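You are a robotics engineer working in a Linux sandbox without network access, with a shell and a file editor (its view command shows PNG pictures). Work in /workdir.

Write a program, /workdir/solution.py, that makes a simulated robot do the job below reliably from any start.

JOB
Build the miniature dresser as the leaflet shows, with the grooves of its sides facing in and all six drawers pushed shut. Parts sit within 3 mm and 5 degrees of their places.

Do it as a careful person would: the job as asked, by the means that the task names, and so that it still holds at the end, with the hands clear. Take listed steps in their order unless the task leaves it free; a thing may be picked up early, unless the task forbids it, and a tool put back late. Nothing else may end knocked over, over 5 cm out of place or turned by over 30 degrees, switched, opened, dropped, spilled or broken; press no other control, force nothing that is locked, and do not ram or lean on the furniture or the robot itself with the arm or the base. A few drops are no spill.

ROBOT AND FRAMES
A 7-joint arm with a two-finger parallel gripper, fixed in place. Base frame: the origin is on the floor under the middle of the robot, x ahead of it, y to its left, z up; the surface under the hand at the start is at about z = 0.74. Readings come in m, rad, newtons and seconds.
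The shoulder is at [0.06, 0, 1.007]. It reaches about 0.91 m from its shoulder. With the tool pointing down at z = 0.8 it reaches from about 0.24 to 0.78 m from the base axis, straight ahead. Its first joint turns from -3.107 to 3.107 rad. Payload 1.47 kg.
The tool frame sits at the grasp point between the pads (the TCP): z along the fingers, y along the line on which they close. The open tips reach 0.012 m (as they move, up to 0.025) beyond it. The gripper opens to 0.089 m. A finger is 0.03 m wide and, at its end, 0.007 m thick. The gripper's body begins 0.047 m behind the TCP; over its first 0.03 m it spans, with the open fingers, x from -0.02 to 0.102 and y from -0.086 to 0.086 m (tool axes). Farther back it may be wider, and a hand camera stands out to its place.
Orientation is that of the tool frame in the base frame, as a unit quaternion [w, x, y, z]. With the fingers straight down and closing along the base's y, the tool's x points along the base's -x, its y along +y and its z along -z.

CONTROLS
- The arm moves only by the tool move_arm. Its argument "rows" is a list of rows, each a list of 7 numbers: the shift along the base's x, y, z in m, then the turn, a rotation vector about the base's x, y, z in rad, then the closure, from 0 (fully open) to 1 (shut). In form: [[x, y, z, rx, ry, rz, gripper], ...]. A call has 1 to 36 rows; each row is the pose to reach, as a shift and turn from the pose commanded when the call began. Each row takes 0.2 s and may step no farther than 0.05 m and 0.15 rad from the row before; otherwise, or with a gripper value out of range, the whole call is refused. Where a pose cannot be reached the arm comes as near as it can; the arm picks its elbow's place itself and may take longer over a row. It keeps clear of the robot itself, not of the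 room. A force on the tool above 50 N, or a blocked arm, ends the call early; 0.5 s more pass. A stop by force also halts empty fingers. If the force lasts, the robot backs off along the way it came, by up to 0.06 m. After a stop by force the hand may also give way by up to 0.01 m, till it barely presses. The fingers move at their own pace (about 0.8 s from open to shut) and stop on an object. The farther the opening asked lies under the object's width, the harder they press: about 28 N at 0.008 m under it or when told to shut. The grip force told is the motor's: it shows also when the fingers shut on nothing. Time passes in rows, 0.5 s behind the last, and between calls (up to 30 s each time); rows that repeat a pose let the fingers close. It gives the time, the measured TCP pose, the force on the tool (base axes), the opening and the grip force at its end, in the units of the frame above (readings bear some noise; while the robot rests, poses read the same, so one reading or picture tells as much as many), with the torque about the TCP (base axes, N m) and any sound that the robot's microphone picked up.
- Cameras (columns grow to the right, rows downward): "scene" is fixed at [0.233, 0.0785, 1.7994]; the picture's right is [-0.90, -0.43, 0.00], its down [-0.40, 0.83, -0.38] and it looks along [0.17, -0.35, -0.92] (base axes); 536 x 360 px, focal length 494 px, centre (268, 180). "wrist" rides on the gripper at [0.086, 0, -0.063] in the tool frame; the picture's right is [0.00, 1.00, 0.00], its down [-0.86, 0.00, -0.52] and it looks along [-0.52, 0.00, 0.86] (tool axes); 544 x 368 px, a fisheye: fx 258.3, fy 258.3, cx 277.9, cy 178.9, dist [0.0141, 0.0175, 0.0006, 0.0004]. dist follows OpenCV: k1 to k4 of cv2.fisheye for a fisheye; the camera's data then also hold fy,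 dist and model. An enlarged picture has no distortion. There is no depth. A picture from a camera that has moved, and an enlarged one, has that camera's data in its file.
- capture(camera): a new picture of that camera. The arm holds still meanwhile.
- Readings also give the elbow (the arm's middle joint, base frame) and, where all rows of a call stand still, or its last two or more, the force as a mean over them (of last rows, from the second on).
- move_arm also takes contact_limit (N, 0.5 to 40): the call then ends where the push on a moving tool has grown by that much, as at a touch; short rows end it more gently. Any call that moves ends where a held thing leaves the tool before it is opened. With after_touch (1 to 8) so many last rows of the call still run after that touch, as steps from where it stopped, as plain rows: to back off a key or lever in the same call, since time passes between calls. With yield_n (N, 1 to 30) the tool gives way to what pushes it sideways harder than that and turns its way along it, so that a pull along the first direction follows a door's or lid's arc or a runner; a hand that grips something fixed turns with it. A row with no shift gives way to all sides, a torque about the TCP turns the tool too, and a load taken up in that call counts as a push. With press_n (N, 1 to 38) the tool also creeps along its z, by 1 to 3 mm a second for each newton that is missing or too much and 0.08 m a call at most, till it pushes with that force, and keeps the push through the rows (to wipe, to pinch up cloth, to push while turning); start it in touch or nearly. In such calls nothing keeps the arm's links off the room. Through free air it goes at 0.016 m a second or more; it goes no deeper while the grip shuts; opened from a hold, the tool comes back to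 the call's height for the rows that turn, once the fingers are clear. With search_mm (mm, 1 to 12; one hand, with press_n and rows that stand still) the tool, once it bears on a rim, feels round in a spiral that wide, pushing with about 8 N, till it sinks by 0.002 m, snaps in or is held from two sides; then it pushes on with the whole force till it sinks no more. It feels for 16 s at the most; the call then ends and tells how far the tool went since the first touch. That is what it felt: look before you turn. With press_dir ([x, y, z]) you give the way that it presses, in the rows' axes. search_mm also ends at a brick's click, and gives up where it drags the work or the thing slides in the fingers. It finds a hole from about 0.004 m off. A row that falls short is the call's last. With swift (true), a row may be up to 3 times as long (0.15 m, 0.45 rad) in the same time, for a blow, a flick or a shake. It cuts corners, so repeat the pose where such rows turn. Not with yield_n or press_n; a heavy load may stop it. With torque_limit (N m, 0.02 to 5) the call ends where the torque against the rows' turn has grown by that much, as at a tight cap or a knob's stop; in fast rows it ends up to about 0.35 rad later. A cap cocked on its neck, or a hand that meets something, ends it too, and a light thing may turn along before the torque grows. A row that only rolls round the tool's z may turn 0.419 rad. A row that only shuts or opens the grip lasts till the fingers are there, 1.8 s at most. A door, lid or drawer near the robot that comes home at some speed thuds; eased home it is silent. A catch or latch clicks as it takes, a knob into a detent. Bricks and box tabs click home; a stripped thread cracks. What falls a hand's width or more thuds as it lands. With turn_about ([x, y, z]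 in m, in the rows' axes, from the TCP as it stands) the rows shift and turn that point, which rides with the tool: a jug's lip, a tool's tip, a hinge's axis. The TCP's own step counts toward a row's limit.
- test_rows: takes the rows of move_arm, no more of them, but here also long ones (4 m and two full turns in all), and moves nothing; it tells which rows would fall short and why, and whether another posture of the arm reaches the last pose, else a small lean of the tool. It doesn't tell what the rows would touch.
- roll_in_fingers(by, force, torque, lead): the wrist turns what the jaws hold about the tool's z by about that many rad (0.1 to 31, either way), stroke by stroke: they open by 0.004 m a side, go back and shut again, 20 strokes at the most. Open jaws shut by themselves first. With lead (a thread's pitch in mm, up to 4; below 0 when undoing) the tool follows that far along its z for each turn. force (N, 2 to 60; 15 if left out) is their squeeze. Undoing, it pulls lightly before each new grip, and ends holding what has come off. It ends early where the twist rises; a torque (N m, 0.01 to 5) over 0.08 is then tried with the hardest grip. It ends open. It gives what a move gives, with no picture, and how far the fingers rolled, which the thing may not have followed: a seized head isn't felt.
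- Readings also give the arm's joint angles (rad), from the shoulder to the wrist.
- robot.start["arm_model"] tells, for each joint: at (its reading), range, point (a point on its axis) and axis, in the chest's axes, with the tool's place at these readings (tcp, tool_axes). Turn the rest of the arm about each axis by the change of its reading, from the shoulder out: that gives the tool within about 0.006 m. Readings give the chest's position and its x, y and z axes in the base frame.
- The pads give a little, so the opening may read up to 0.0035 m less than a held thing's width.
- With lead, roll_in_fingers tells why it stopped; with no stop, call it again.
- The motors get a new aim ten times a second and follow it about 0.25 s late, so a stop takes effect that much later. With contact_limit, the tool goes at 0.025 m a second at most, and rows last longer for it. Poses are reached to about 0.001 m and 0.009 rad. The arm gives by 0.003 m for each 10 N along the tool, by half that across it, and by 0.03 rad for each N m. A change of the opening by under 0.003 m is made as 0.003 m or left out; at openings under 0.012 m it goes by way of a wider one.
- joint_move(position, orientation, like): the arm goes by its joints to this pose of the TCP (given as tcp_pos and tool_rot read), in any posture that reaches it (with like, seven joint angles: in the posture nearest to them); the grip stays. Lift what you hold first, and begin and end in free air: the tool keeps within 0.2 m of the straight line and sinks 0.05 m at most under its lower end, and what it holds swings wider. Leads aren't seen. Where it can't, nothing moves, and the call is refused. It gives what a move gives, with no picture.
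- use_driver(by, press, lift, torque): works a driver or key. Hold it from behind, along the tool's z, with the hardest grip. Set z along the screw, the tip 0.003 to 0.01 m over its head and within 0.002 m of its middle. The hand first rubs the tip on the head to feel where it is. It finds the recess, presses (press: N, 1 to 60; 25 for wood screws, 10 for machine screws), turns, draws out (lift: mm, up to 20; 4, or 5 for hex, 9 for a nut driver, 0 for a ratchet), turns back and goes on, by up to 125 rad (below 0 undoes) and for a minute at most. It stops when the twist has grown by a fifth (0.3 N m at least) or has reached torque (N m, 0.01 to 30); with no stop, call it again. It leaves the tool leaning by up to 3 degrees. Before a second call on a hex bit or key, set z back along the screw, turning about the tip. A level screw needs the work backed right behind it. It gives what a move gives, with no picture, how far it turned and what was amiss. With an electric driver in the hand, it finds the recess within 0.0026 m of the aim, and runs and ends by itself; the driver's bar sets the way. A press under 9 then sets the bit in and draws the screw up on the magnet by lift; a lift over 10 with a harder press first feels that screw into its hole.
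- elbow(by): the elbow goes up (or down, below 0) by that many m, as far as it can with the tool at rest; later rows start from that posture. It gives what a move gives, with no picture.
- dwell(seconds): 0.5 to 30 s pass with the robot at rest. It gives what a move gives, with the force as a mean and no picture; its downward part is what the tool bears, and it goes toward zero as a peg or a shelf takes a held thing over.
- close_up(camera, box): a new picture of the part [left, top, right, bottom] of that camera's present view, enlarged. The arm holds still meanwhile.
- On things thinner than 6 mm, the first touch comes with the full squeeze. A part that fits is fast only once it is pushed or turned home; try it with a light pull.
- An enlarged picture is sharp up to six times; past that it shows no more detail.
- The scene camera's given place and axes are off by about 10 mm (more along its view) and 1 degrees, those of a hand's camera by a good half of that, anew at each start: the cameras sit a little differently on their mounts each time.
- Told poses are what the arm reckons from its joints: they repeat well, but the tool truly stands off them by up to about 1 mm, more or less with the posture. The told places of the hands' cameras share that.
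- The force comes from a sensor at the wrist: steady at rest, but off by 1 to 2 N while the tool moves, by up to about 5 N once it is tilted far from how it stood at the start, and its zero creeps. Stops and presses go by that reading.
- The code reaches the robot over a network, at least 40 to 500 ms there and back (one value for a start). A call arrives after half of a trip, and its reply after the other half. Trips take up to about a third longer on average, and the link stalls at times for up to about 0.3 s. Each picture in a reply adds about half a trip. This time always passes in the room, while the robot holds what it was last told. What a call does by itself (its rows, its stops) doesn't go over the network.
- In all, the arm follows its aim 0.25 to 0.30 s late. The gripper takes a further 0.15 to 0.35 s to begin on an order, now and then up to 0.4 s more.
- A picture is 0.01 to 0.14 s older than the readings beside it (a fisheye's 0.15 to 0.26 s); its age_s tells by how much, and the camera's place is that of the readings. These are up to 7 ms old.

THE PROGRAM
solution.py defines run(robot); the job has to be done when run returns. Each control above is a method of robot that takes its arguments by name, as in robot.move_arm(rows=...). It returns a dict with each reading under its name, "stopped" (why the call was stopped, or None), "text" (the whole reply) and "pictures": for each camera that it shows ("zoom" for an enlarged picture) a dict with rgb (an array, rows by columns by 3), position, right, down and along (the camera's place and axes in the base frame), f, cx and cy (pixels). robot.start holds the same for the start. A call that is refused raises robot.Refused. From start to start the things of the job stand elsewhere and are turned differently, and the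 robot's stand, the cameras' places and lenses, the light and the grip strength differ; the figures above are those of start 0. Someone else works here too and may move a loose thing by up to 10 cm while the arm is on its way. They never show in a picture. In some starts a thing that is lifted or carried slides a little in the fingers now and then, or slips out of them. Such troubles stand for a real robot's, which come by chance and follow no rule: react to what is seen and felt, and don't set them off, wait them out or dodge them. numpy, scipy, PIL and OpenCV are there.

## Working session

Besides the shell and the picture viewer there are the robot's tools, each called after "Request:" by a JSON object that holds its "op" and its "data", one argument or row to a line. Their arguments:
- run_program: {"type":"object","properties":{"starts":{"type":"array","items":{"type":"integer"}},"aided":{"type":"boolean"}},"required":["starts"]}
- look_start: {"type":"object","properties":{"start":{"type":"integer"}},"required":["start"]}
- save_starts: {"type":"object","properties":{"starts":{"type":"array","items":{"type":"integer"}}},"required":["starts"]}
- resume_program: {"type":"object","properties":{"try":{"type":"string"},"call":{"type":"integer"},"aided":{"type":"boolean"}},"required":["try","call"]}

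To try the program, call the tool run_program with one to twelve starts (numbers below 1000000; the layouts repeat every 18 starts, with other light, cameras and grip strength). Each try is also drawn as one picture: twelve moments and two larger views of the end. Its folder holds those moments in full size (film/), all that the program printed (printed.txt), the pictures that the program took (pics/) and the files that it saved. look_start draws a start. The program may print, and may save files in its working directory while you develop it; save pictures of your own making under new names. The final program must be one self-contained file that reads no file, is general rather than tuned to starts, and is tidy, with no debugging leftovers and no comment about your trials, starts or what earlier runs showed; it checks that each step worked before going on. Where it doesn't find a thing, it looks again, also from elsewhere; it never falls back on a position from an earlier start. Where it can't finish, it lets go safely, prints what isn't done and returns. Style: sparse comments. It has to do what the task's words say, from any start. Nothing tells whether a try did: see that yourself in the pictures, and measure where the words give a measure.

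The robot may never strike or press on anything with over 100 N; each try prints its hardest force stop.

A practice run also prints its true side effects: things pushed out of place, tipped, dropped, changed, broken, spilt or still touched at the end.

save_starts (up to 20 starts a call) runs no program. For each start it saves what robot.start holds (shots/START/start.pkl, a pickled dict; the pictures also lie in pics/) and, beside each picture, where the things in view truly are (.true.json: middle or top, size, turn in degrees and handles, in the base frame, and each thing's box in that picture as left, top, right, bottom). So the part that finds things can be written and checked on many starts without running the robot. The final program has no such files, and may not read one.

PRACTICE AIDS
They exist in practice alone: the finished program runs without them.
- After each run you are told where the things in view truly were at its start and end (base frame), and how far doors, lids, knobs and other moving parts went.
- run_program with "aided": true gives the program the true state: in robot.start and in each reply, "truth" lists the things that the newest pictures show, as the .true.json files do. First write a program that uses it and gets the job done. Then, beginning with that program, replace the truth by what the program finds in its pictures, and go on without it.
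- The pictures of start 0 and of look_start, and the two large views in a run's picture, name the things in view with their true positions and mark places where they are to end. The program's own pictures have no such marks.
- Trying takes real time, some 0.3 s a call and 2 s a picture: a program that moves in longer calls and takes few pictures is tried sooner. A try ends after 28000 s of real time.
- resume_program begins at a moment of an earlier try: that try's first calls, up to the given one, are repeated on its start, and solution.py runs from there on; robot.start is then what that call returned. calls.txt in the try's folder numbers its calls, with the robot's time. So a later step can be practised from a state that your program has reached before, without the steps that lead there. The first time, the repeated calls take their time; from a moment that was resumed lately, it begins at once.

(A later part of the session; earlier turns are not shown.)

```bash
cd /workdir && cat src/30_vision.py src/35_search.py src/40_arm.py
```

```text
# ---------------------------------------------------------------- pictures

class View:
    """A picture with its camera's pose in the base frame and, for the wrist camera, the tool's."""

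    def __init__(self, picture, tool=None, opening=0.0):
        self.rgb, self.tool, self.opening = picture["rgb"], tool, opening
        self.f, self.centre = picture["f"], np.array([picture["cx"], picture["cy"]]) - 0.5
        self.fisheye = np.array(picture["dist"]) if picture.get("model") == "fisheye" else None
        rot = Rotation.from_matrix(np.c_[picture["right"], picture["down"], picture["along"]]).as_matrix()
        self.told = self.pose = frame(rot, picture["position"])
        self.size = np.array(self.rgb.shape[1::-1])
        self.smooth = cv2.GaussianBlur(self.rgb.astype(np.float32), (0, 0), 0.7)

    def mounted(self, error):
        """The camera's pose once the error of its mount (tool frame) is allowed for."""
        return self.tool @ error @ inv(self.tool) @ self.told

    def pixels(self, points):
        """Pixels of points given in the camera's frame."""
        if self.fisheye is None:
            return points[:, :2] / points[:, 2:].clip(1e-3) * self.f + self.centre
        r = norm(points[:, :2], axis=1).clip(1e-9)
        t = np.arctan2(r, points[:, 2])
        t = t * (1 + sum(k * t ** (2 * i + 2) for i, k in enumerate(self.fisheye)))
        return points[:, :2] * (t / r)[:, None] * self.f + self.centre

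    def project(self, points):
        return self.pixels(apply(inv(self.pose), np.atleast_2d(points)))

    def within(self, pixels, margin=3):
        ok = ((pixels > margin) & (pixels < self.size - 1 - margin)).all(axis=-1)
        if self.fisheye is not None:
            ok &= norm(pixels - self.centre, axis=-1) < 1.05 * self.f
        return ok

    def sample(self, pixels):
        flat = pixels.reshape(pixels.shape[0], -1, 2).astype(np.float32)
        colours = cv2.remap(self.smooth, flat, None, cv2.INTER_LINEAR, borderMode=cv2.BORDER_REPLICATE)
        return colours.reshape(*pixels.shape[:-1], 3)


class Trace:
    """The visible edge pieces of a shape in one view, with the picture's edges found across each."""

    def __init__(self, view, shape, seen_from, covers, reach):
        self.view, self.reach = view, reach
        eye = inv(seen_from)[:3, 3]
        pixels = view.pixels(apply(seen_from, shape.points))
        step = view.pixels(apply(seen_from, shape.points + MM * shape.along)) - pixels
        scale = norm(step, axis=1)
        stride = np.round(7 / scale.clip(0.3)).clip(1).astype(int)
        index = np.flatnonzero((shape.rank % stride == 0) & (scale > 0.25) & view.within(pixels))
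        index = index[~shape.hides(eye, shape.points[index])]
        for other, seen in covers:
            back = inv(seen)
            index = index[~other.hides(back[:3, 3], apply(back @ seen_from, shape.points[index]))]
        self.points, self.pixels = shape.points[index], pixels[index]
        self.group = shape.group[index]
        tangent = step[index] / scale[index, None]
        self.normal = tangent[:, ::-1] * [-1, 1]
        beyond = np.einsum("nkd,nd->nk", shape.around[index], self.points - eye).argmax(axis=1)
        outline = ~shape.wood[index, beyond]
        self.weight = np.where(outline, 1.0, np.interp(shape.bend[index], (20, 28, 50, 55), (0.02, 0.35, 0.35, 0.6)))
        self.weight *= np.where(shape.wood[index].mean(axis=1) > 0.5, 0.4, 1.0)
        self.weight *= np.minimum(1, (shape.length * scale)[index] / 5)
        apart = self.pixels[:, None] - self.pixels
        in_line = (np.abs((apart * self.normal).sum(axis=2)) < 1.5) & (np.abs(self.normal @ self.normal.T) > 0.97)
        self.weight /= (in_line * (1 - norm(apart, axis=2) / 7).clip(0)).sum(axis=1).clip(1)
        self.pull = self.weight * shape.stress[self.group]
        self.strength = self.place = np.zeros((0, 2 * reach + 1))
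        if len(index):
            self.scan(tangent, np.minimum(3.0, 0.5 * (scale * stride)[index]))

    def scan(self, tangent, half):
        offsets = np.arange(-self.reach - 2, self.reach + 3)
        grid = (self.pixels[:, None, None] + offsets[:, None, None] * self.normal[:, None, None]
                + np.linspace(-1, 1, 5)[:, None] * (tangent * half[:, None])[:, None, None])
        colour = self.view.sample(grid).mean(axis=2)
        slope = norm(colour[:, 2:] - colour[:, :-2], axis=2)
        level = (colour[:, 2:] + colour[:, :-2]).mean(axis=2) / 2
        left, mid, right = slope[:, :-2], slope[:, 1:-1], slope[:, 2:]
        contrast = (mid - 1.5).clip(0) / (level[:, 1:-1] + 25)
        peak = (mid > left) & (mid >= right) & self.view.within(grid[:, 2:-2, 2], 1)
        self.strength = peak * contrast ** 2 / (contrast ** 2 + 0.09 ** 2)
        self.place = offsets[2:-2] + peak * 0.5 * (right - left) / (2 * mid - left - right).clip(1e-6)

    def offsets(self, seen_from):
        return ((self.view.pixels(apply(seen_from, self.points)) - self.pixels) * self.normal).sum(axis=1)


class Fit:
    """Fits parameters to pictures. Each sight is (view, shape, parameters -> pose in the camera, covers)."""

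    def __init__(self, sights, sigma, start=None, search=True):
        self.sights, self.sigma = sights, np.asarray(sigma, float)
        self.d = np.zeros(len(self.sigma)) if start is None else np.array(start, float)
        self.support = self.balance = self.evidence = 0.0
        if search and self.trace(None):
            self.search()
            if self.trace(6):
                self.search(0.25)
        for widths in ((2.5, 1.8, 1.3), (1.3, 1.0, 0.8, 0.8)):
            if self.trace(7):
                for width in widths:
                    self.refine(width)

    def trace(self, reach):
        """Looks across the edges as they now lie, and takes their motion as linear in the parameters."""
        traces, rates = [], []
        nudges = 0.01 * np.diag(self.sigma)
        if reach is None:
            if not self.trace(1):
                return False
            reach = int(np.clip(3 * np.percentile(norm(self.rate, axis=1), 90), 6, 90))
        for view, shape, seen_from, covers in self.sights:
            t = Trace(view, shape, seen_from(self.d), covers, reach)
            traces.append(t)
            rates.append(np.transpose([t.offsets(seen_from(self.d + n)) for n in nudges]) * 100)
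        self.traces, self.reach, self.rate, self.at = traces, reach, np.vstack(rates), self.d / self.sigma
        self.strength, self.place, self.weight, self.pull, self.group = (
            np.concatenate(column) for column in zip(*((t.strength, t.place, t.weight, t.pull, t.group) for t in traces)))
        self.count = len(self.weight)
        return self.count >= 8

    def table(self, width):
        """For each edge piece and offset, how well a picture edge bears it out."""
        best = self.strength.copy()
        for k in range(1, int(2.5 * width) + 1):
            fade = np.exp(-0.5 * (k / width) ** 2)
            best[:, k:] = np.maximum(best[:, k:], fade * self.strength[:, :-k])
            best[:, :-k] = np.maximum(best[:, :-k], fade * self.strength[:, k:])
        return np.pad(best * self.pull[:, None], ((0, 0), (1, 1))).astype(np.float32)

    def search(self, size=1.0):
        """Random search that narrows down on several of its best guesses at once."""
        rng = np.random.default_rng(0)
        rows = np.arange(0, self.count, 1 + self.count // 350)
        rate, n = self.rate[rows], len(self.at)
        gain, axes = np.linalg.eigh(rate.T @ rate / len(rows))
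        pixels = np.sqrt(gain.clip(1e-9))
        width = max(1.0, min(self.reach / 8, size * pixels.max() / 2.5))
        steps = np.minimum(1.3 * size, self.reach / 2 / pixels)
        seeds, each = self.at[None], 6000
        while True:
            guesses = seeds[:, None] + (rng.normal(size=(len(seeds), each, n)) * steps) @ axes.T
            guesses = np.vstack([seeds, guesses.reshape(-1, n)])
            cells = np.rint((guesses - self.at) @ rate.T).astype(int).clip(-self.reach - 1, self.reach + 1)
            score = self.table(width)[rows, cells + self.reach + 1].sum(axis=1) / self.pull[rows].sum()
            order = np.argsort(0.004 * (guesses ** 2).sum(axis=1) - score)[:300]
            seeds = guesses[order[:1]]
            for g in guesses[order]:
                if len(seeds) < 10 and norm((seeds - g) @ axes * pixels, axis=1).min() > 1.5 * width:
                    seeds = np.vstack([seeds, g])
            if width < 0.8:
                break
            steps, each, width = np.minimum(0.7 * size, 0.8 * width / pixels), 350, 0.75 * width
        self.d = seeds[0] * self.sigma

    def refine(self, width):
        x = self.d / self.sigma
        miss = self.place - (self.rate @ (x - self.at))[:, None]
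        vote = self.strength * np.exp(-0.5 * (miss / width) ** 2)
        best = np.arange(self.count), vote.argmax(axis=1)
        miss, vote = miss[best], vote[best]
        w = vote * self.pull / 2.0 ** 2
        information = self.rate.T @ (self.rate * w[:, None]) + np.eye(len(x))
        self.d = (x + np.linalg.solve(information, self.rate.T @ (w * miss) - x)) * self.sigma
        self.support = float(vote @ self.weight / self.weight.sum())
        self.evidence = float((np.sqrt(vote) - 0.4) @ self.weight)
        votes, totals = (np.bincount(self.group, w, 3) for w in (vote * self.weight, self.weight))
        self.balance = float(np.exp(np.log((votes + 0.5) / (totals + 3)).mean()))


def widen(fit, sigma, *stages):
    """Fits with narrow doubt, then with that of each stage (below, margin, sigma) if the support is below its mark.

    A wider fit is kept only if it does better by the margin.
    """
    best = fit(sigma)
    for below, margin, wider in stages:
        if best.support < below and (other := fit(wider)).support > best.support + margin:
            best = other
    return best


# ---------------------------------------------------------------- finding things

def resting(shape, rot, lift=0.0):
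    """The pose of a shape that rests with this turn on the board, or this far (mm) above it."""
    x, y, _ = apply(rot, shape.middle)
    return frame(pos=(-x, -y, (BOARD + lift) * MM - apply(rot, shape.corners)[:, 2].min())) @ rot


class Template:
    """A resting shape's edges as seen from above, in three groups by their direction."""

    LAYER = 4.5

    def __init__(self, shape, rot, lift=0.0):
        self.rest = resting(shape, rot, lift)
        eyes = [apply(inv(self.rest), np.array([0.13 * np.cos(a), 0.13 * np.sin(a), 0.33])) for a in np.arange(8) * 0.785]
        index = np.flatnonzero((shape.rank % (6 if shape.radius > 0.05 else 5) == 0) & (shape.bend > 40))
        seen = np.mean([~shape.hides(eye, shape.points[index]) for eye in eyes], axis=0)
        seen *= np.where(shape.wood[index].mean(axis=1) > 0.5, 0.4, 1.0)
        index, seen = index[seen > 0.3], seen[seen > 0.3]
        points, along = apply(self.rest, shape.points[index]) / MM, shape.along[index] @ rot[:3, :3].T
        self.upright = np.abs(along[:, 2]) > 0.8
        layer = (points[:, 2] - BOARD) / self.LAYER
        self.layer = np.rint(np.where(self.upright, 4 * np.rint(layer / 4), layer)).astype(int)
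        self.points, self.angle = points[:, :2], np.arctan2(along[:, 1], along[:, 0])
        self.group = np.abs(along).argmax(axis=1)
        totals = np.bincount(self.group, seen, 3)
        self.weight, self.power = seen / totals[self.group], np.sqrt(totals) / np.sqrt(totals).sum()
        self.radius = norm(self.points, axis=1).max()


class Chart:
    """The edges of several views laid onto level planes over an area (mm, in the frame `home`)."""

    def __init__(self, views, home, area, pitch=2.0):
        self.views, self.home, self.pitch, self.layers = views, home, pitch, {}
        self.xs, self.ys = (np.arange(a, b, pitch) for a, b in area)
        self.tensors = [self.tensor(view) for view in views]

    def tensor(self, view):
        """For each pixel: how surely it lies on an edge, times the edge's direction; and whether it counts."""
        height = view.pose[2, 3] - self.home[2, 3]
        scale = view.f * MM * max(0.5, -view.pose[2, 2]) / height
        light = np.log(view.smooth + 25)
        gx, gy = (cv2.Sobel(light, cv2.CV_32F, *order, scale=0.25) for order in ((1, 0), (0, 1)))
        tensor = np.dstack([(a * b).mean(axis=2) for a, b in ((gx, gx), (gx, gy), (gy, gy))])
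        tensor /= tensor[..., :1] + tensor[..., 2:] + 0.07 ** 2
        tensor = cv2.GaussianBlur(tensor, (0, 0), max(0.4, 0.45 * self.pitch * scale))
        valid = view.within(np.dstack(np.meshgrid(*map(np.arange, view.size)))).astype(np.uint8)
        for solid in Hand.at(view.opening).shown.solids if view.tool is not None else ():
            outline = view.project(apply(view.tool, solid.points)).clip(-3000, 3000).astype(np.int32)
            cv2.fillConvexPoly(valid, cv2.convexHull(outline), 0)
        return np.dstack([tensor, cv2.erode(valid, np.ones((7, 7)))]).astype(np.float32)

    def layer(self, index):
        """Evidence at one height: for level edges (two maps, by twice their angle) and for upright ones."""
        if index not in self.layers:
            x, y = np.meshgrid(self.xs, self.ys)
            points = np.stack([x, y, 0 * x + BOARD + index * Template.LAYER], axis=-1) * MM
            total, count = np.zeros((3, *x.shape), np.float32), 0.1
            for view, tensor in zip(self.views, self.tensors):
                pixels = view.project(apply(self.home, points.reshape(-1, 3))).reshape(*x.shape, 2)
                pixels = pixels.clip(-1e4, 1e4).astype(np.float32)
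                a, b, c, valid = np.moveaxis(cv2.remap(tensor, pixels, None, cv2.INTER_LINEAR), -1, 0)
                (uy, vy), (ux, vx) = (np.moveaxis(np.gradient(pixels, axis=k), -1, 0) for k in (0, 1))
                xx, xy, yy = (a * p * r + b * (p * s + q * r) + c * q * s
                              for p, q, r, s in ((ux, vx, ux, vx), (ux, vx, uy, vy), (uy, vy, uy, vy)))
                gain = valid * (a + c) / (xx + yy + 1e-9)
                cos, sin = (yy - xx) * gain, -2 * xy * gain
                eye = apply(inv(self.home), view.pose[:3, 3]) / MM
                ray = 2 * np.arctan2(y - eye[1], x - eye[0])
                total += [cos, sin, cos * np.cos(ray) + sin * np.sin(ray)]
                count = count + valid
            self.layers[index] = (total / count).astype(np.float32)
        return self.layers[index]

    def find(self, template, count):
        """The best places for a template, as (score, pose)."""
        edge = int(template.radius / self.pitch) + 2
        maps = {k: np.pad(self.layer(k), ((0, 0), (edge, edge), (edge, edge))) for k in set(template.layer)}
        rows, columns = len(self.ys), len(self.xs)
        best, yaws = np.full((rows, columns), -1, np.float32), np.zeros((rows, columns))
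        for yaw in np.linspace(0, 2 * np.pi, 4 * int(template.radius / self.pitch + 1), endpoint=False):
            rot = np.array([[np.cos(yaw), -np.sin(yaw)], [np.sin(yaw), np.cos(yaw)]])
            cells = np.rint(template.points @ rot.T / self.pitch).astype(int) + edge
            angle = 2 * (template.angle + yaw)
            gains = np.c_[np.cos(angle), np.sin(angle), 0 * angle]
            gains = np.where(template.upright[:, None], [0, 0, 1], gains) * template.weight[:, None]
            sums = np.zeros((3, rows, columns), np.float32)
            for (i, j), layer, gain, group in zip(cells, template.layer, gains, template.group):
                for k in np.flatnonzero(np.abs(gain) > 0.1 * np.abs(gain).max()):
                    cv2.scaleAdd(maps[layer][k, j:j + rows, i:i + columns], gain[k], sums[group], sums[group])
            score = np.exp(np.tensordot(template.power.astype(np.float32), np.log(sums.clip(0.01)), 1))
            yaws[score > best] = yaw
            best = np.maximum(best, score)
        found = []
        for _ in range(count):
            j, i = np.unravel_index(best.argmax(), best.shape)
            pose = self.home @ shift(self.xs[i], self.ys[j]) @ turn("z", yaws[j, i] / DEG) @ template.rest
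            found.append((float(best[j, i]), pose))
            cv2.circle(best, (int(i), int(j)), int(22 / self.pitch), -1, -1)
        return found


# ---------------------------------------------------------------- the arm

class Trouble(Exception):
    """A step didn't work out; the caller looks again and retries."""


class Chain:
    """The arm's kinematics, for choosing postures."""

    def __init__(self, start):
        model = start["arm_model"]
        chest = frame(np.transpose(start["chest axes"]), start["chest position"])
        self.at, (self.low, self.high) = np.array(model["at"]), np.transpose(model["range"])
        self.points, self.axes = apply(chest, np.array(model["point"])), np.array(model["axis"]) @ chest[:3, :3].T
        self.axes /= norm(self.axes, axis=1)[:, None]
        self.tool = chest @ frame(Rotation.from_matrix(np.transpose(model["tool_axes"])).as_matrix(), model["tcp"])
        self.shoulder = self.points[0]

    def forward(self, joints):
        m, points, axes = np.eye(4), [], []
        for point, axis, angle in zip(self.points, self.axes, joints - self.at):
            points.append(apply(m, point))
            axes.append(m[:3, :3] @ axis)
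            rot = cv2.Rodrigues(axis * angle)[0]
            m = m @ frame(rot, point - rot @ point)
        return m @ self.tool, np.array(points), np.array(axes)

    def solve(self, goal, seed):
        """Joints for the pose, with the elbow as upright as the limits allow; None if out of reach."""
        low, high = self.low + 0.1, self.high - 0.1
        # The arm bridges the small gap in its wrist's roll by itself, with a swing of the elbow.
        low[3], low[6], high[6] = 0.62, -3.19, 3.19
        q, lean = np.clip(seed, low, high), 0.004 * np.array([0, 0, 1, 0, 0.5, 0, 0])
        for _ in range(40):
            pose, points, axes = self.forward(q)
            miss = np.r_[goal[:3, 3] - pose[:3, 3], 0.3 * cv2.Rodrigues(goal[:3, :3] @ pose[:3, :3].T)[0][:, 0]]
            rates = np.vstack([np.cross(axes, pose[:3, 3] - points).T, 0.3 * axes.T, np.diag(lean)])
            wanted, free = np.r_[miss, -lean * q], np.ones(7, bool)
            for _ in range(3):
                j = rates * free
                d = np.linalg.solve(j.T @ j + 1e-4 * np.eye(7), j.T @ wanted)
                stuck = free & ((q <= low) & (d < 0) | (q >= high) & (d > 0))
                if not stuck.any():
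                    break
                free &= ~stuck
            q = np.clip(q + d * min(1.0, 0.5 / max(np.abs(d).max(), 1e-9)), low, high)
            if np.abs(d).max() < 3e-3:
                break
        near_body = q[0] > 1.8 and q[1] > 0.75
        return q if norm(miss) < 2 * MM and abs(q[2]) < 1.3 and not near_body else None

    def postures(self, goal):
        wrist = goal[:3, 3] - 0.25 * goal[:3, 2] - self.shoulder
        if norm(wrist) > 0.75:
            return []
        seed = np.array([np.arctan2(wrist[1], wrist[0]), 0, 0, 1.6, 0, 1.5, 0])
        x = self.forward(seed)[0][:3, :3].T @ goal[:3, 0]
        roll = np.arctan2(x[1], x[0])
        rolls = [roll] if abs(roll) < 2.4 else [roll, roll - np.sign(roll) * 2 * np.pi]
        found = [self.solve(goal, np.r_[seed[:6], r]) for r in rolls]
        return sorted((q for q in found if q is not None), key=lambda q: abs(q[2]) + 0.5 * abs(q[6]))

    def line(self, first, last, shares):
        """The tool's poses on the direct way between two postures."""
        return [self.forward(first + s * (last - first))[0] for s in shares]

    def sweep(self, first, last):
        """The poses between the ends of that way, a row apart at the most."""
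        shares = np.linspace(0, 1, 21)
        poses = self.line(first, last, shares)
        rows = np.cumsum([0] + [max(np.divide(gap(a, b), (40, 7.6))) for a, b in zip(poses, poses[1:])])
        return self.line(first, last, np.interp(np.linspace(0, rows[-1], int(rows[-1]) + 2), rows, shares)[1:-1])


def apart(a, b):
    """How much two postures differ, leaving aside turns of two joints that cancel each other."""
    d = a - b
    return np.abs([d[0] + d[2], d[1], d[3], d[5], d[4] + d[6]]).max()


def between(a, b, share):
    rot = cv2.Rodrigues(rotvec(b @ inv(a)) * share)[0]
    return frame(rot @ a[:3, :3], a[:3, 3] + (b[:3, 3] - a[:3, 3]) * share)


class Arm:
    def __init__(self, robot):
        self.robot, self.chain = robot, Chain(robot.start)
        self.closure, self.mount, self.lens = 0.0, np.eye(4), View(robot.start["pictures"]["wrist"])
        self.read(robot.start)
        self.aim = self.pose

    def read(self, reply):
        w, x, y, z = reply["tool_rot"]
        self.pose = frame(Rotation.from_quat([x, y, z, w]).as_matrix(), reply["tcp_pos"])
        self.opening = reply["gripper_width"] / MM
        self.joints, self.force = np.array(reply["joint angles"]), np.array(reply["wrist_force"])
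        self.stopped = reply["stopped"]

    def move(self, *legs, touch=None):
        """Straight moves; a leg is (pose, mm for each row). True if the last pose was reached."""
        path, last = [], self.aim
        for goal, pace in legs:
            length, angle = gap(last, goal)
            count = max(1, int(np.ceil(max(length / pace, angle / min(8.4, max(1.0, 0.4 * pace))))))
            path += [between(last, goal, (k + 1) / count) for k in range(count)]
            last = goal
        options = {"contact_limit": float(touch)} if touch else {}
        while path:
            part = list(itertools.takewhile(lambda p: gap(self.aim, p)[1] < 150, path[:36]))
            path = path[len(part):]
            rows = [[*(p[:3, 3] - self.aim[:3, 3]), *rotvec(p @ inv(self.aim)), self.closure] for p in part]
            self.read(self.robot.move_arm(rows=np.array(rows).tolist(), **options))
            self.aim = part[-1]
            length, angle = gap(self.aim, self.pose)
            if self.stopped or length > 5 or angle > 2.5:
                self.aim = self.pose
                return False
        return True

    def go(self, goal, pace=30):
        """A straight move through free air, made good once if it falls short."""
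        if not self.move((goal, pace)) and (self.stopped or not self.move((goal, pace))):
            raise Trouble(f"the arm didn't get there ({self.stopped or 'out of reach'})")

    def grip(self, opening):
        self.closure = float(np.clip(1 - opening / 88.9, 0, 1))
        self.move((self.aim, 1))

    def repose(self, joints):
        """Takes up the posture nearest to these joints, with the tool's pose unchanged."""
        x, y, z, w = Rotation.from_matrix(self.aim[:3, :3]).as_quat().tolist()
        try:
            self.read(self.robot.joint_move(position=self.aim[:3, 3].tolist(), orientation=[w, x, y, z],
                                            like=joints.tolist()))
        except self.robot.Refused:
            return
        if self.stopped:
            self.aim = self.pose
            raise Trouble(f"the arm was stopped ({self.stopped})")

    def view(self, picture):
        view = View(picture, self.pose, self.opening)
        view.pose = view.mounted(self.mount)
        return view

    def settle(self):
        self.read(self.robot.dwell(seconds=0.5))
        length, angle = gap(self.aim, self.pose)
        if length > 1.2 or angle > 0.7:
            self.aim = self.pose

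    def zoom(self, middle, half):
        half = np.minimum(np.clip(half, 46, 170), np.minimum(middle, self.lens.size - middle))
        area = np.rint(np.r_[middle - half, middle + half]).astype(int).tolist()
        return self.view(self.robot.close_up(camera="wrist", box=area)["pictures"]["zoom"])

    def look(self):
        """A wide picture of what lies before the wrist camera."""
        self.settle()
        return self.zoom(self.lens.centre, 135)

    def look_at(self, points, margin=6):
        """An enlarged wrist picture of these points, with a margin in mm."""
        self.settle()
        seen = apply(inv(self.pose @ self.mount @ CAMERA), points)
        pixels = self.lens.pixels(seen).clip([4, 4], self.lens.size - [5, 24])
        return self.zoom((pixels.min(axis=0) + pixels.max(axis=0)) / 2,
                         np.ptp(pixels, axis=0).max() / 2 + self.lens.f * margin * MM / norm(seen, axis=1).min())
```

```bash
cd /workdir && cat src/50_bench.py src/60_scout.py
```

```text
# ---------------------------------------------------------------- what stands where

class Bench:
    """The known parts, with clearance checks, routes and measurements.

    `home` is the dresser's frame as it was first found, and stays with the board. The base is loose, so `site`
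    follows it.
    """

    def __init__(self, robot):
        self.robot, self.arm = robot, Arm(robot)
        self.home, self.base, self.parts = np.eye(4), Part(KINDS["base"], np.eye(4)), []
        self.held, self.hold, self.racks = None, np.eye(4), None
        self.floor, self.board_hue, self.leaflet = TABLE, None, leaflet(-330, 330, 105)
        self.failed, self.setbacks, self.dice = [], 0, np.random.default_rng(0)

    @property
    def site(self):
        return self.base.pose

    @property
    def built(self):
        return [self.base] + [p for p in self.parts if p.slot]

    @property
    def loose(self):
        return [p for p in self.parts if not p.slot and p is not self.held]

    def cloud(self, *skip):
        """Points on everything that the hand may meet."""
        sheet = np.linspace(*self.leaflet.edges.swapaxes(0, 1), 40).reshape(-1, 3)
        return np.vstack([apply(self.home, sheet)] + [apply(p.pose, p.kind.bulk.skin) for p in [self.base] + self.parts
                                                      if p is not self.held and p not in skip])

    def clearance(self, body, pose, cloud):
        corners = apply(inv(self.home) @ pose, body.corners)
        return min(body.distance(apply(inv(pose), cloud)), corners[:, 2].min() / MM - self.floor,
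                   DECK.depth(corners).min() / MM, self.leaflet.depth(corners).min() / MM)

    def free(self, tool, cloud):
        """Clearance (mm) of the hand as it is now, and of what it holds, with the tool at this pose."""
        least = self.clearance(Hand.at(self.arm.opening), tool, cloud)
        return min(least, self.clearance(self.held.kind.bulk, tool @ self.hold, cloud)) if self.held else least

    # ------------------------------------------------------------ routes

    def perch(self, tool, joints, height, cloud):
        """A roomy pose at this height, over the given one or beside it, with a free way to it and its posture."""
        rise = max(0.0, self.home[2, 3] + height * MM - tool[2, 3])
        inward = np.r_[(self.arm.chain.shoulder - tool[:3, 3])[:2], 0]
        least, best, most = min(self.free(tool, cloud), 6) - 0.5, None, 0
        for pull in sorted({0, 30 * MM, 0.3 * rise, 0.6 * rise, rise, -0.4 * rise}, key=lambda p: (p < 0, p)):
            high = frame(pos=pull * inward / norm(inward) + [0, 0, rise]) @ tool
            room = self.free(high, cloud)
            posture = self.arm.chain.solve(high, joints) if room > most else None
            if posture is not None and apart(posture, joints) < 1.2 and all(
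                    self.free(between(tool, high, s), cloud) > least for s in np.linspace(0.2, 0.95, 9) ** 2):
                best, most = (high, posture), room + 3
            if most > 28:
                break
        return best

    def route(self, goal, joints, cloud):
        """The lowest roomy way between two perches, else the least tight: its share of the room wanted, its poses
        and its last posture."""
        arm, best = self.arm, (0, None, None)
        for height in (50, 80, 120, 160, 200, 230, 260, 300, 340, 380):
            first = self.perch(arm.aim, arm.joints, height, cloud)
            second = first and self.perch(goal, joints, height, cloud)
            if second:
                way = [first[0], *arm.chain.sweep(first[1], second[1]), second[0]]
                slack = min(self.free(pose, cloud) / (12 + 50 * s * (1 - s))
                            for pose, s in zip(way, np.linspace(0, 1, len(way))))
                best = max(best, (slack, way, second[1]), key=lambda r: r[0])
                if slack > 1:
                    break
        return best

    def repose(self, joints, cloud):
        """Takes up the planned posture if the arm has strayed from it, high enough for the hand's swing."""
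        arm, low = self.arm, self.arm.aim
        swing = arm.chain.line(arm.joints, joints, np.linspace(0, 1, 9))
        for rise in (0, 40, 80, 130) if np.abs(joints - arm.joints).max() > 0.3 else ():
            up = shift(z=rise)
            if min(self.free(up @ pose, cloud) for pose in swing) > 18 and arm.chain.solve(up @ low, joints) is not None:
                if rise:
                    arm.go(up @ low)
                arm.repose(joints)
                if rise:
                    arm.go(low)
                return

    def travel(self, goal, joints, least=0.45):
        """Rises as far as needed, swings over, and comes down to the goal."""
        arm, cloud = self.arm, self.cloud()
        if apart(joints, arm.joints) > 0.35 or any(
                self.free(between(arm.aim, goal, s), cloud) < 8 for s in np.linspace(0, 1, 8)):
            slack, way, posture = self.route(goal, joints, cloud)
            if slack < least:
                raise Trouble("there is no free way")
            if not arm.move((way[0], 30), *((pose, 48 if slack > 1 else 14) for pose in way)):
                raise Trouble(f"the arm was stopped on its way ({arm.stopped or 'out of reach'})")
            self.repose(posture, cloud)
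        if not np.allclose(arm.aim, goal):
            arm.go(goal)

    def vantage(self, point, distance, side, lean):
        """The tool's pose from which the camera looks at the point from this far."""
        rot = (self.home @ turn("z", side) @ DOWN @ turn("y", -lean))[:3, :3]
        return frame(rot, point - rot @ (CAMERA @ shift(z=distance))[:3, 3])

    def posture(self, goal):
        found = self.arm.chain.postures(goal)
        return min(found, key=lambda q: 4 * abs(q[2]) + np.abs(q - self.arm.joints).max()) if found else None

    def visit(self, goals):
        """Goes to the first of these poses that can be reached in free air."""
        cloud = self.cloud()
        for goal in goals:
            joints = self.posture(goal) if self.free(goal, cloud) > 15 else None
            if joints is not None and abs(joints[2]) < 0.5 and 0.8 < joints[3] < 2.8:
                try:
                    self.travel(goal, joints, 0.8)
                    return True
                except Trouble:
                    pass
        return False

    def overlook(self, point, distance):
        """Brings the camera over a point, as upright as the reach allows and with little turning."""
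        goals = [(tilt, self.vantage(point, distance, side, tilt - 31))
                 for tilt in (0, 10, 20, 30, 42) for side in range(0, 360, 30)]
        goals.sort(key=lambda g: 5 * g[0] + gap(self.arm.aim, g[1])[1])
        return self.visit(goal for _, goal in goals)

    # ------------------------------------------------------------ measurements

    def covers(self, view, part):
        """The bodies that may hide this part in the view."""
        camera, eye, found = inv(view.pose), view.pose[:3, 3], []
        ray = part.centre - eye
        for other in ([] if part.kind is self.base.kind else [self.base]) + self.parts:
            share = np.clip((other.centre - eye) @ ray / (ray @ ray), 0, 1)
            if other is not part and (norm(eye + share * ray - other.centre)
                                      < other.kind.bulk.radius + share * part.kind.bulk.radius):
                found.append((other.kind.bulk, camera @ other.pose))
        if view.tool is not None:
            found.append((Hand.at(view.opening).shown, camera @ view.tool))
        return found

    def fit(self, parts, views, pivot, sigma, shape=None):
        """Fits these parts, as one rigid group, to the views; `motion` is how far they were off."""
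        sigma = np.r_[spread(*sigma), [0.7 * MM] * 2 * len(views) * (len(views) > 1)]
        sights = [(view, shape or part.kind.bulk,
                   lambda d, k=6 + 2 * i, a=inv(view.pose) @ pivot, b=inv(pivot) @ part.pose:
                   frame(pos=np.r_[d[k:k + 2], 0, 0, 0][:3]) @ a @ twist(d) @ b,
                   self.covers(view, part)) for i, view in enumerate(views) for part in parts]
        fit = Fit(sights, sigma)
        fit.motion = pivot @ twist(fit.d) @ inv(pivot)
        return fit

    def measure(self, part, views, sigma, shape=None):
        """Fits one part, with its doubts given in the dresser's axes."""
        fit = self.fit([part], views, frame(self.site[:3, :3], part.centre), sigma, shape)
        fit.pose = fit.motion @ part.pose
        return fit

    def study(self, part, view, pivot, sigma):
        """Fits one part to a view from the hand.

        Of a thin part that is seen edge on, the long edges fix its plane, and the short ones its place within that.
        """
        was, within = part.pose, np.array([True, False, True, False, True, False])
        if part.kind.thin and abs(was[:3, 1] @ pivot[:3, 1]) > 0.7:
            part.pose = self.fit([part], [view], pivot, np.where(within, 0.1, sigma)).motion @ was
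            fit = self.fit([part], [view], pivot, np.where(within, sigma, 0.1), part.kind.shape.stressed(0.1, 3, 0.1))
        else:
            fit = self.fit([part], [view], pivot, sigma)
        fit.pose, part.pose = fit.motion @ part.pose, was
        return fit

    def calibrate(self):
        """Looks at the base from all round, to learn its pose and how the camera truly sits on the hand."""
        views, seen = [], []
        for side, lean in ((90, -28), (45, 12), (0, -25), (-45, 12), (-90, -28), (-135, -10), (135, -10), (180, -28)):
            if len(views) < 5 and self.visit([self.vantage(self.home[:3, 3], 240, side, lean)]):
                view = self.arm.look_at(self.base.corners, 20)
                fit = self.measure(self.base, [view], (7, 7, 5, 1, 1, 1.5))
                if fit.support > 0.55:
                    views.append(view)
                    seen.append(apply(inv(view.pose) @ fit.pose, BASE.corners))
                    self.home = self.base.pose = level(between(self.home, fit.pose, 1 / len(views)))
        if len(views) < 3:
            raise Trouble("the base can't be seen well")
        home = self.home
        sigma = np.concatenate([spread(10, 10, 10, 0.1, 0.1, 3), spread(6, 6, 6, 0.7, 0.7, 0.7)]
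                               + [spread(0.25, 0.25, 0.25, 0.04, 0.04, 0.04)] * len(views))
        sights = [(view, BASE, lambda d, v=view, k=12 + 6 * i:
                   inv(v.mounted(twist(d[6:12] + d[k:k + 6]))) @ home @ twist(d[:6]), self.covers(view, self.base))
                  for i, view in enumerate(views)]

        def misses(x):
            pixels = [v.pixels(apply(pose(x * sigma), BASE.corners)) - v.pixels(corners)
                      for (v, _, pose, _), corners in zip(sights, seen)]
            return np.r_[np.ravel(pixels), x]

        fit = Fit(sights, sigma, least_squares(misses, 0 * sigma).x * sigma, search=False)
        self.home = self.base.pose = home @ twist(fit.d[:6])
        self.arm.mount = twist(fit.d[6:12])

    def follow(self, place):
        """Slides the dresser, with all that is fitted to it, over the board to this pose."""
        moved = level(inv(self.site) @ place)
        moved[2, 3] = 0
        motion = self.site @ moved @ inv(self.site)
        for part in self.built:
            part.pose = motion @ part.pose

    def match(self, view, slot):
        """Fits the dresser's carcass, as far as it stood before this slot's turn, to a view."""
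        parts = [p for p in self.built if not p.slot or not (p.slot.slides or p.slot is slot)]
        pivot = self.site @ slot.at(slot.stroke / 2)
        fit = widen(lambda sigma: self.fit(parts, [view], pivot, sigma),
                    (1.5, 1.5, 0.5, 0.1, 0.1, 0.6), (0.62, 0.04, (6, 6, 0.5, 0.1, 0.1, 3)))
        fit.pose = fit.motion @ self.site
        return fit


# ---------------------------------------------------------------- looking for the parts

class Scout(Bench):
    """Finds the base and the loose parts."""

    STATIONS = ([(x, 5) for x in (-340, -155, 30, 215, 400)] + [(x, -150) for x in (400, 215, 30, -155, -340)],
                [(x, y) for x, y in zip(np.linspace(-420, 460, 12), itertools.cycle((40, -190)))])

    def find_base(self):
        arm, template = self.arm, Template(BASE, UPRIGHT)
        room, start = shift(z=WORKTOP - TABLE), arm.pose
        self.floor = min(275, (start[2, 3] - room[2, 3]) / MM - 45)
        views = [View(self.robot.start["pictures"]["scene"]), arm.view(self.robot.start["pictures"]["wrist"])]
        for angle in (35, -35, 70, -70, 110, -110, 0):
            guesses = [g for v in views for g in Chart([v], room, ((-300, 860), (-860, 860)), 4).find(template, 2)]
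            for score, pose in sorted(guesses, key=lambda g: -g[0])[:3]:
                self.home = self.base.pose = pose
                if score > 0.28 and self.overlook(pose[:3, 3], 420) and self.confirm_base(template):
                    self.floor = ABOVE_ALL
                    return
            shoulder = frame(pos=arm.chain.shoulder)
            self.visit([shoulder @ turn("z", angle) @ inv(shoulder) @ start])
            views = [View(self.robot.capture(camera="scene")["pictures"]["scene"]), arm.look()]
        raise Trouble("the dresser's base wasn't found")

    def confirm_base(self, template):
        view = self.arm.look_at(self.base.corners, 50)
        pose = Chart([view], self.home, ((-160, 160), (-160, 160))).find(template, 1)[0][1]
        fits = [self.measure(Part(self.base.kind, pose @ turn("z", angle)), [view], (2, 2, 5, 0.5, 0.5, 1.5))
                for angle in (0, 180)]
        best = max(fits, key=lambda f: f.support)
        if best.support > 0.68:
            self.home = self.base.pose = level(best.pose)
        return best.support > 0.68

    def find_dresser(self, slot):
        """Looks for the dresser round its last place, in case it has been pushed away."""
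        if not self.overlook(self.base.centre, 380):
            return
        view, was = self.arm.look_at(self.base.corners, 120), self.site
        topped = any(p.kind.name == "top" for p in self.built)
        template = Template(TOP, UPRIGHT, HEIGHT - BOARD) if topped else Template(BASE, UPRIGHT)
        fits = []
        for pose in [was] + [pose for _, pose in Chart([view], was, ((-130, 130), (-130, 130))).find(template, 3)]:
            self.follow(pose if pose[:3, 0] @ was[:3, 0] > 0 else pose @ turn("z", 180))
            fits.append(self.match(view, slot))
        best = max(fits, key=lambda f: f.support)
        self.follow(best.pose if best.support > 0.5 else was)

    def survey(self, spots):
        views = []
        for x, y in spots:
            if self.overlook(apply(self.home, np.array([x, y, BOARD]) * MM), 310):
                if self.arm.opening < 85:
                    self.arm.grip(89)
                views.append(self.arm.look())
        return views

    def get_bearings(self, views):
        """Learns the board's hue in this light, and where the foot of the leaflet's white sheet stands."""
        board = np.random.default_rng(0).uniform(DECK.points.min(axis=0), DECK.points.max(axis=0), (500, 3))
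        self.board_hue = np.median(self.hues(self.base, board, views), axis=0)
        x, y = np.meshgrid(np.arange(-400, 400, 4.0), np.arange(100, 170, 2.0))
        points, votes = apply(self.home, np.stack([x, y, 0 * x + TABLE], axis=-1).reshape(-1, 3) * MM), 0
        for view in views:
            pixels = view.project(points).reshape(*x.shape, 2)
            _, green, blue = np.moveaxis(view.sample(pixels) + 4, -1, 0)
            white = (np.log(green / blue) < self.board_hue[1] - 0.12) & (green > 45)
            votes = votes + view.within(pixels) * np.where(white, 1, -1)
        columns = (votes > 0).sum(axis=0) > 1
        xs, feet = x[0, columns], y[(votes > 0).argmax(axis=0)[columns], 0]
        if len(xs) > 80:
            slope, foot = theilslopes(feet, xs, method="joint")[:2]
            xs = xs[np.abs(feet - foot - slope * xs) < 5]
            if np.ptp(xs) > 400:
                self.leaflet = leaflet(xs[0] - 10, xs[-1] + 10, (foot + slope * xs).min() - 4)

    # ------------------------------------------------------------ judging a guess

    def hidden(self, part, eye):
        """The share of a part that the others hide from the eye."""
        points = apply(part.pose, part.kind.shape.skin[::7])
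        hidden = np.zeros(len(points), bool)
        for other in [self.base] + self.parts:
            if other is not part and norm(other.centre - part.centre) < 0.2:
                back = inv(other.pose)
                hidden |= other.kind.shape.hides(apply(back, eye), apply(back, points))
        return hidden.mean()

    def showing(self, part, views, share=0.5):
        """The views that take in this share of a part, and in which little stands before it."""
        return [v for v in views
                if v.within(v.project(part.corners)).mean() > share and self.hidden(part, v.pose[:3, 3]) < 0.6]

    def hues(self, part, points, views):
        """The hues that the views show at these points of a part."""
        colours = [np.zeros((0, 3))]
        for view in views:
            seen = apply(inv(view.pose) @ part.pose, points)
            pixels = view.pixels(seen)
            shown = view.within(pixels)
            for body, pose in self.covers(view, part):
                back = inv(pose)
                shown &= ~body.hides(back[:3, 3], apply(back, seen))
            if shown.any():
                colours.append(view.sample(pixels[shown, None])[:, 0])
        return -np.diff(np.log(np.vstack(colours) + 4), axis=1)

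    def likeness(self, part, views):
        """How well the part's picture agrees with its wood, from 0 to 1."""
        middle, doubt = part.kind.wood
        off = (self.hues(part, part.kind.shape.core, views) - self.board_hue - middle) / doubt
        return np.exp(-0.5 * (off ** 2).sum(axis=1)).sum() / max(1, len(off))

    def judge(self, part, views):
        """Fits a guess to the views, allowing for a tilt if need be, and gives its quality."""
        views = self.showing(part, views)
        if not views:
            return 0.0
        fit = widen(lambda sigma: self.measure(part, views, sigma), (2, 2, 2, 2, 2, 3), (0.65, 0.08, (2, 2, 6, 9, 9, 3)))
        part.pose = fit.pose
        return (fit.support + fit.balance) / 2 * min(1.0, 0.5 + self.likeness(part, views))

    def underside(self, pose, views):
        """True if a drawer should show its hollow in this pose, but no view finds a change of shade inside its rim."""
        steps = []
        for view in views:
            eye = apply(inv(pose), view.pose[:3, 3])
            if eye[2] > 0.45 * norm(eye):
                shades = np.log(view.sample(view.project(apply(pose, RIM)).reshape(-1, 2, 2)).mean(axis=2) + 4)
                steps.append(np.abs(np.diff(shades)).mean())
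        return max(steps, default=1) < 0.18

    def identify(self, part, views, margin=0.0):
        """Makes the part whichever of its look-alikes the views bear out best. True if it stays as it was."""
        kind, pose, options = part.kind, part.pose, []
        for part.kind, turned in itertools.product(kind.twins, kind.turns):
            part.pose = pose @ turned
            fit = self.measure(part, views, (1.2, 1.2, 1.2, 1.5, 1.5, 1.5))
            unchanged = part.kind is kind and any(np.allclose(turned, same) for same in kind.same)
            refuted = kind.name == "drawer" and self.underside(fit.pose, views)
            options.append((fit.evidence + margin * unchanged - 100 * refuted, unchanged, part.kind, fit.pose))
        _, unchanged, part.kind, part.pose = max(options, key=lambda o: o[0])
        return unchanged

    def inspect(self, part, views, doubtful):
        """Adds the views that a guess lacks: both faces of what stands on edge, a closer one of what is in doubt."""
        thin = part.pose[:3, np.argmin(part.kind.shape.high - part.kind.shape.low)]
        for normal in (thin, -thin) if abs(thin[2]) < 0.5 else ():
            rays = [v.pose[:3, 3] - part.centre for v in self.showing(part, views, 0.9)]
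            if not any(0.28 < normal @ ray / norm(ray) < 0.7 for ray in rays):
                x, y, _ = normal @ self.home[:3, :3]
                if self.visit(self.vantage(part.centre, 280, np.arctan2(x, -y) / DEG + swing, tilt - 31)
                              for tilt in (26, 18) for swing in (20, -20, 45, -45)):
                    views.append(self.arm.look_at(part.corners, 50))
        if doubtful and self.overlook(part.centre, 260):
            views.append(self.arm.look_at(part.corners, 25))

    # ------------------------------------------------------------ searching

    def lacking(self, kind):
        return sum(p.kind is kind for p in self.parts) < kind.count

    def overlaps(self, part):
        core = apply(part.pose, part.kind.shape.core)
        return any(np.mean([s.depth(apply(inv(other.pose), core)) < 1.2 * MM for s in other.kind.shape.solids], axis=1)
                   .sum() > 0.2 for other in [self.base] + self.parts if norm(other.centre - part.centre) < 0.1)

    def search(self, views, area):
        """Adds the parts that are lacking, as far as the views show them in the area."""
        chart, guesses = Chart(views, self.home, area, 2.5), []
        # A doubtful guess at a part's usual rest has to wait, and compete with those at its other rests.
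        for rests, least in ((slice(0, 1), 0.56), (slice(1, None), 0.38)):
            fresh = [Part(kind, pose) for kind in KINDS.values() if self.lacking(kind)
                     for rest in kind.rests[rests] for _, pose in chart.find(Template(kind.bulk, *rest), 20)]
            guesses += [(self.judge(part, views), part) for part in fresh
                        if not self.overlaps(part) and self.likeness(part, views) > 0.3]
            for quality, part in sorted(guesses, key=lambda g: -g[0]):
                if quality < least or self.overlaps(part) or not any(map(self.lacking, part.kind.twins)):
                    continue
                self.inspect(part, views, quality < 0.56)
                self.identify(part, self.showing(part, views))
                if self.lacking(part.kind) and self.judge(part, views) > 0.47:
                    self.parts.append(part)

    def review(self, count, centre=None):
        """Looks round a place, then everywhere, until it is known where so many parts lie."""
        self.floor, rounds = ABOVE_ALL, list(self.STATIONS)
        if centre is not None:
            x, y, _ = apply(inv(self.home), centre) / MM
            rounds.insert(0, [(x - 65, y + 40), (x + 65, y + 40), (x, y - 70)])
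            rounds = [np.clip(spots + self.dice.normal(0, 12, np.shape(spots)), (-440, -210), (480, 50))
                      for spots in rounds]
        for spots in rounds:
            views = self.survey(spots)
            if not views:
                continue
            if self.board_hue is None:
                self.get_bearings(views)
            for part in self.loose:
                if self.showing(part, views, 0.95) and self.judge(part, views) < 0.45:
                    self.parts.remove(part)
            low, high = np.clip([np.min(spots, axis=0) - 150, np.max(spots, axis=0) + 150], (-560, -270), (580, 150))
            self.search(views, list(zip(low, high)))
            if len(self.parts) >= count:
                break
        self.floor = TABLE
```

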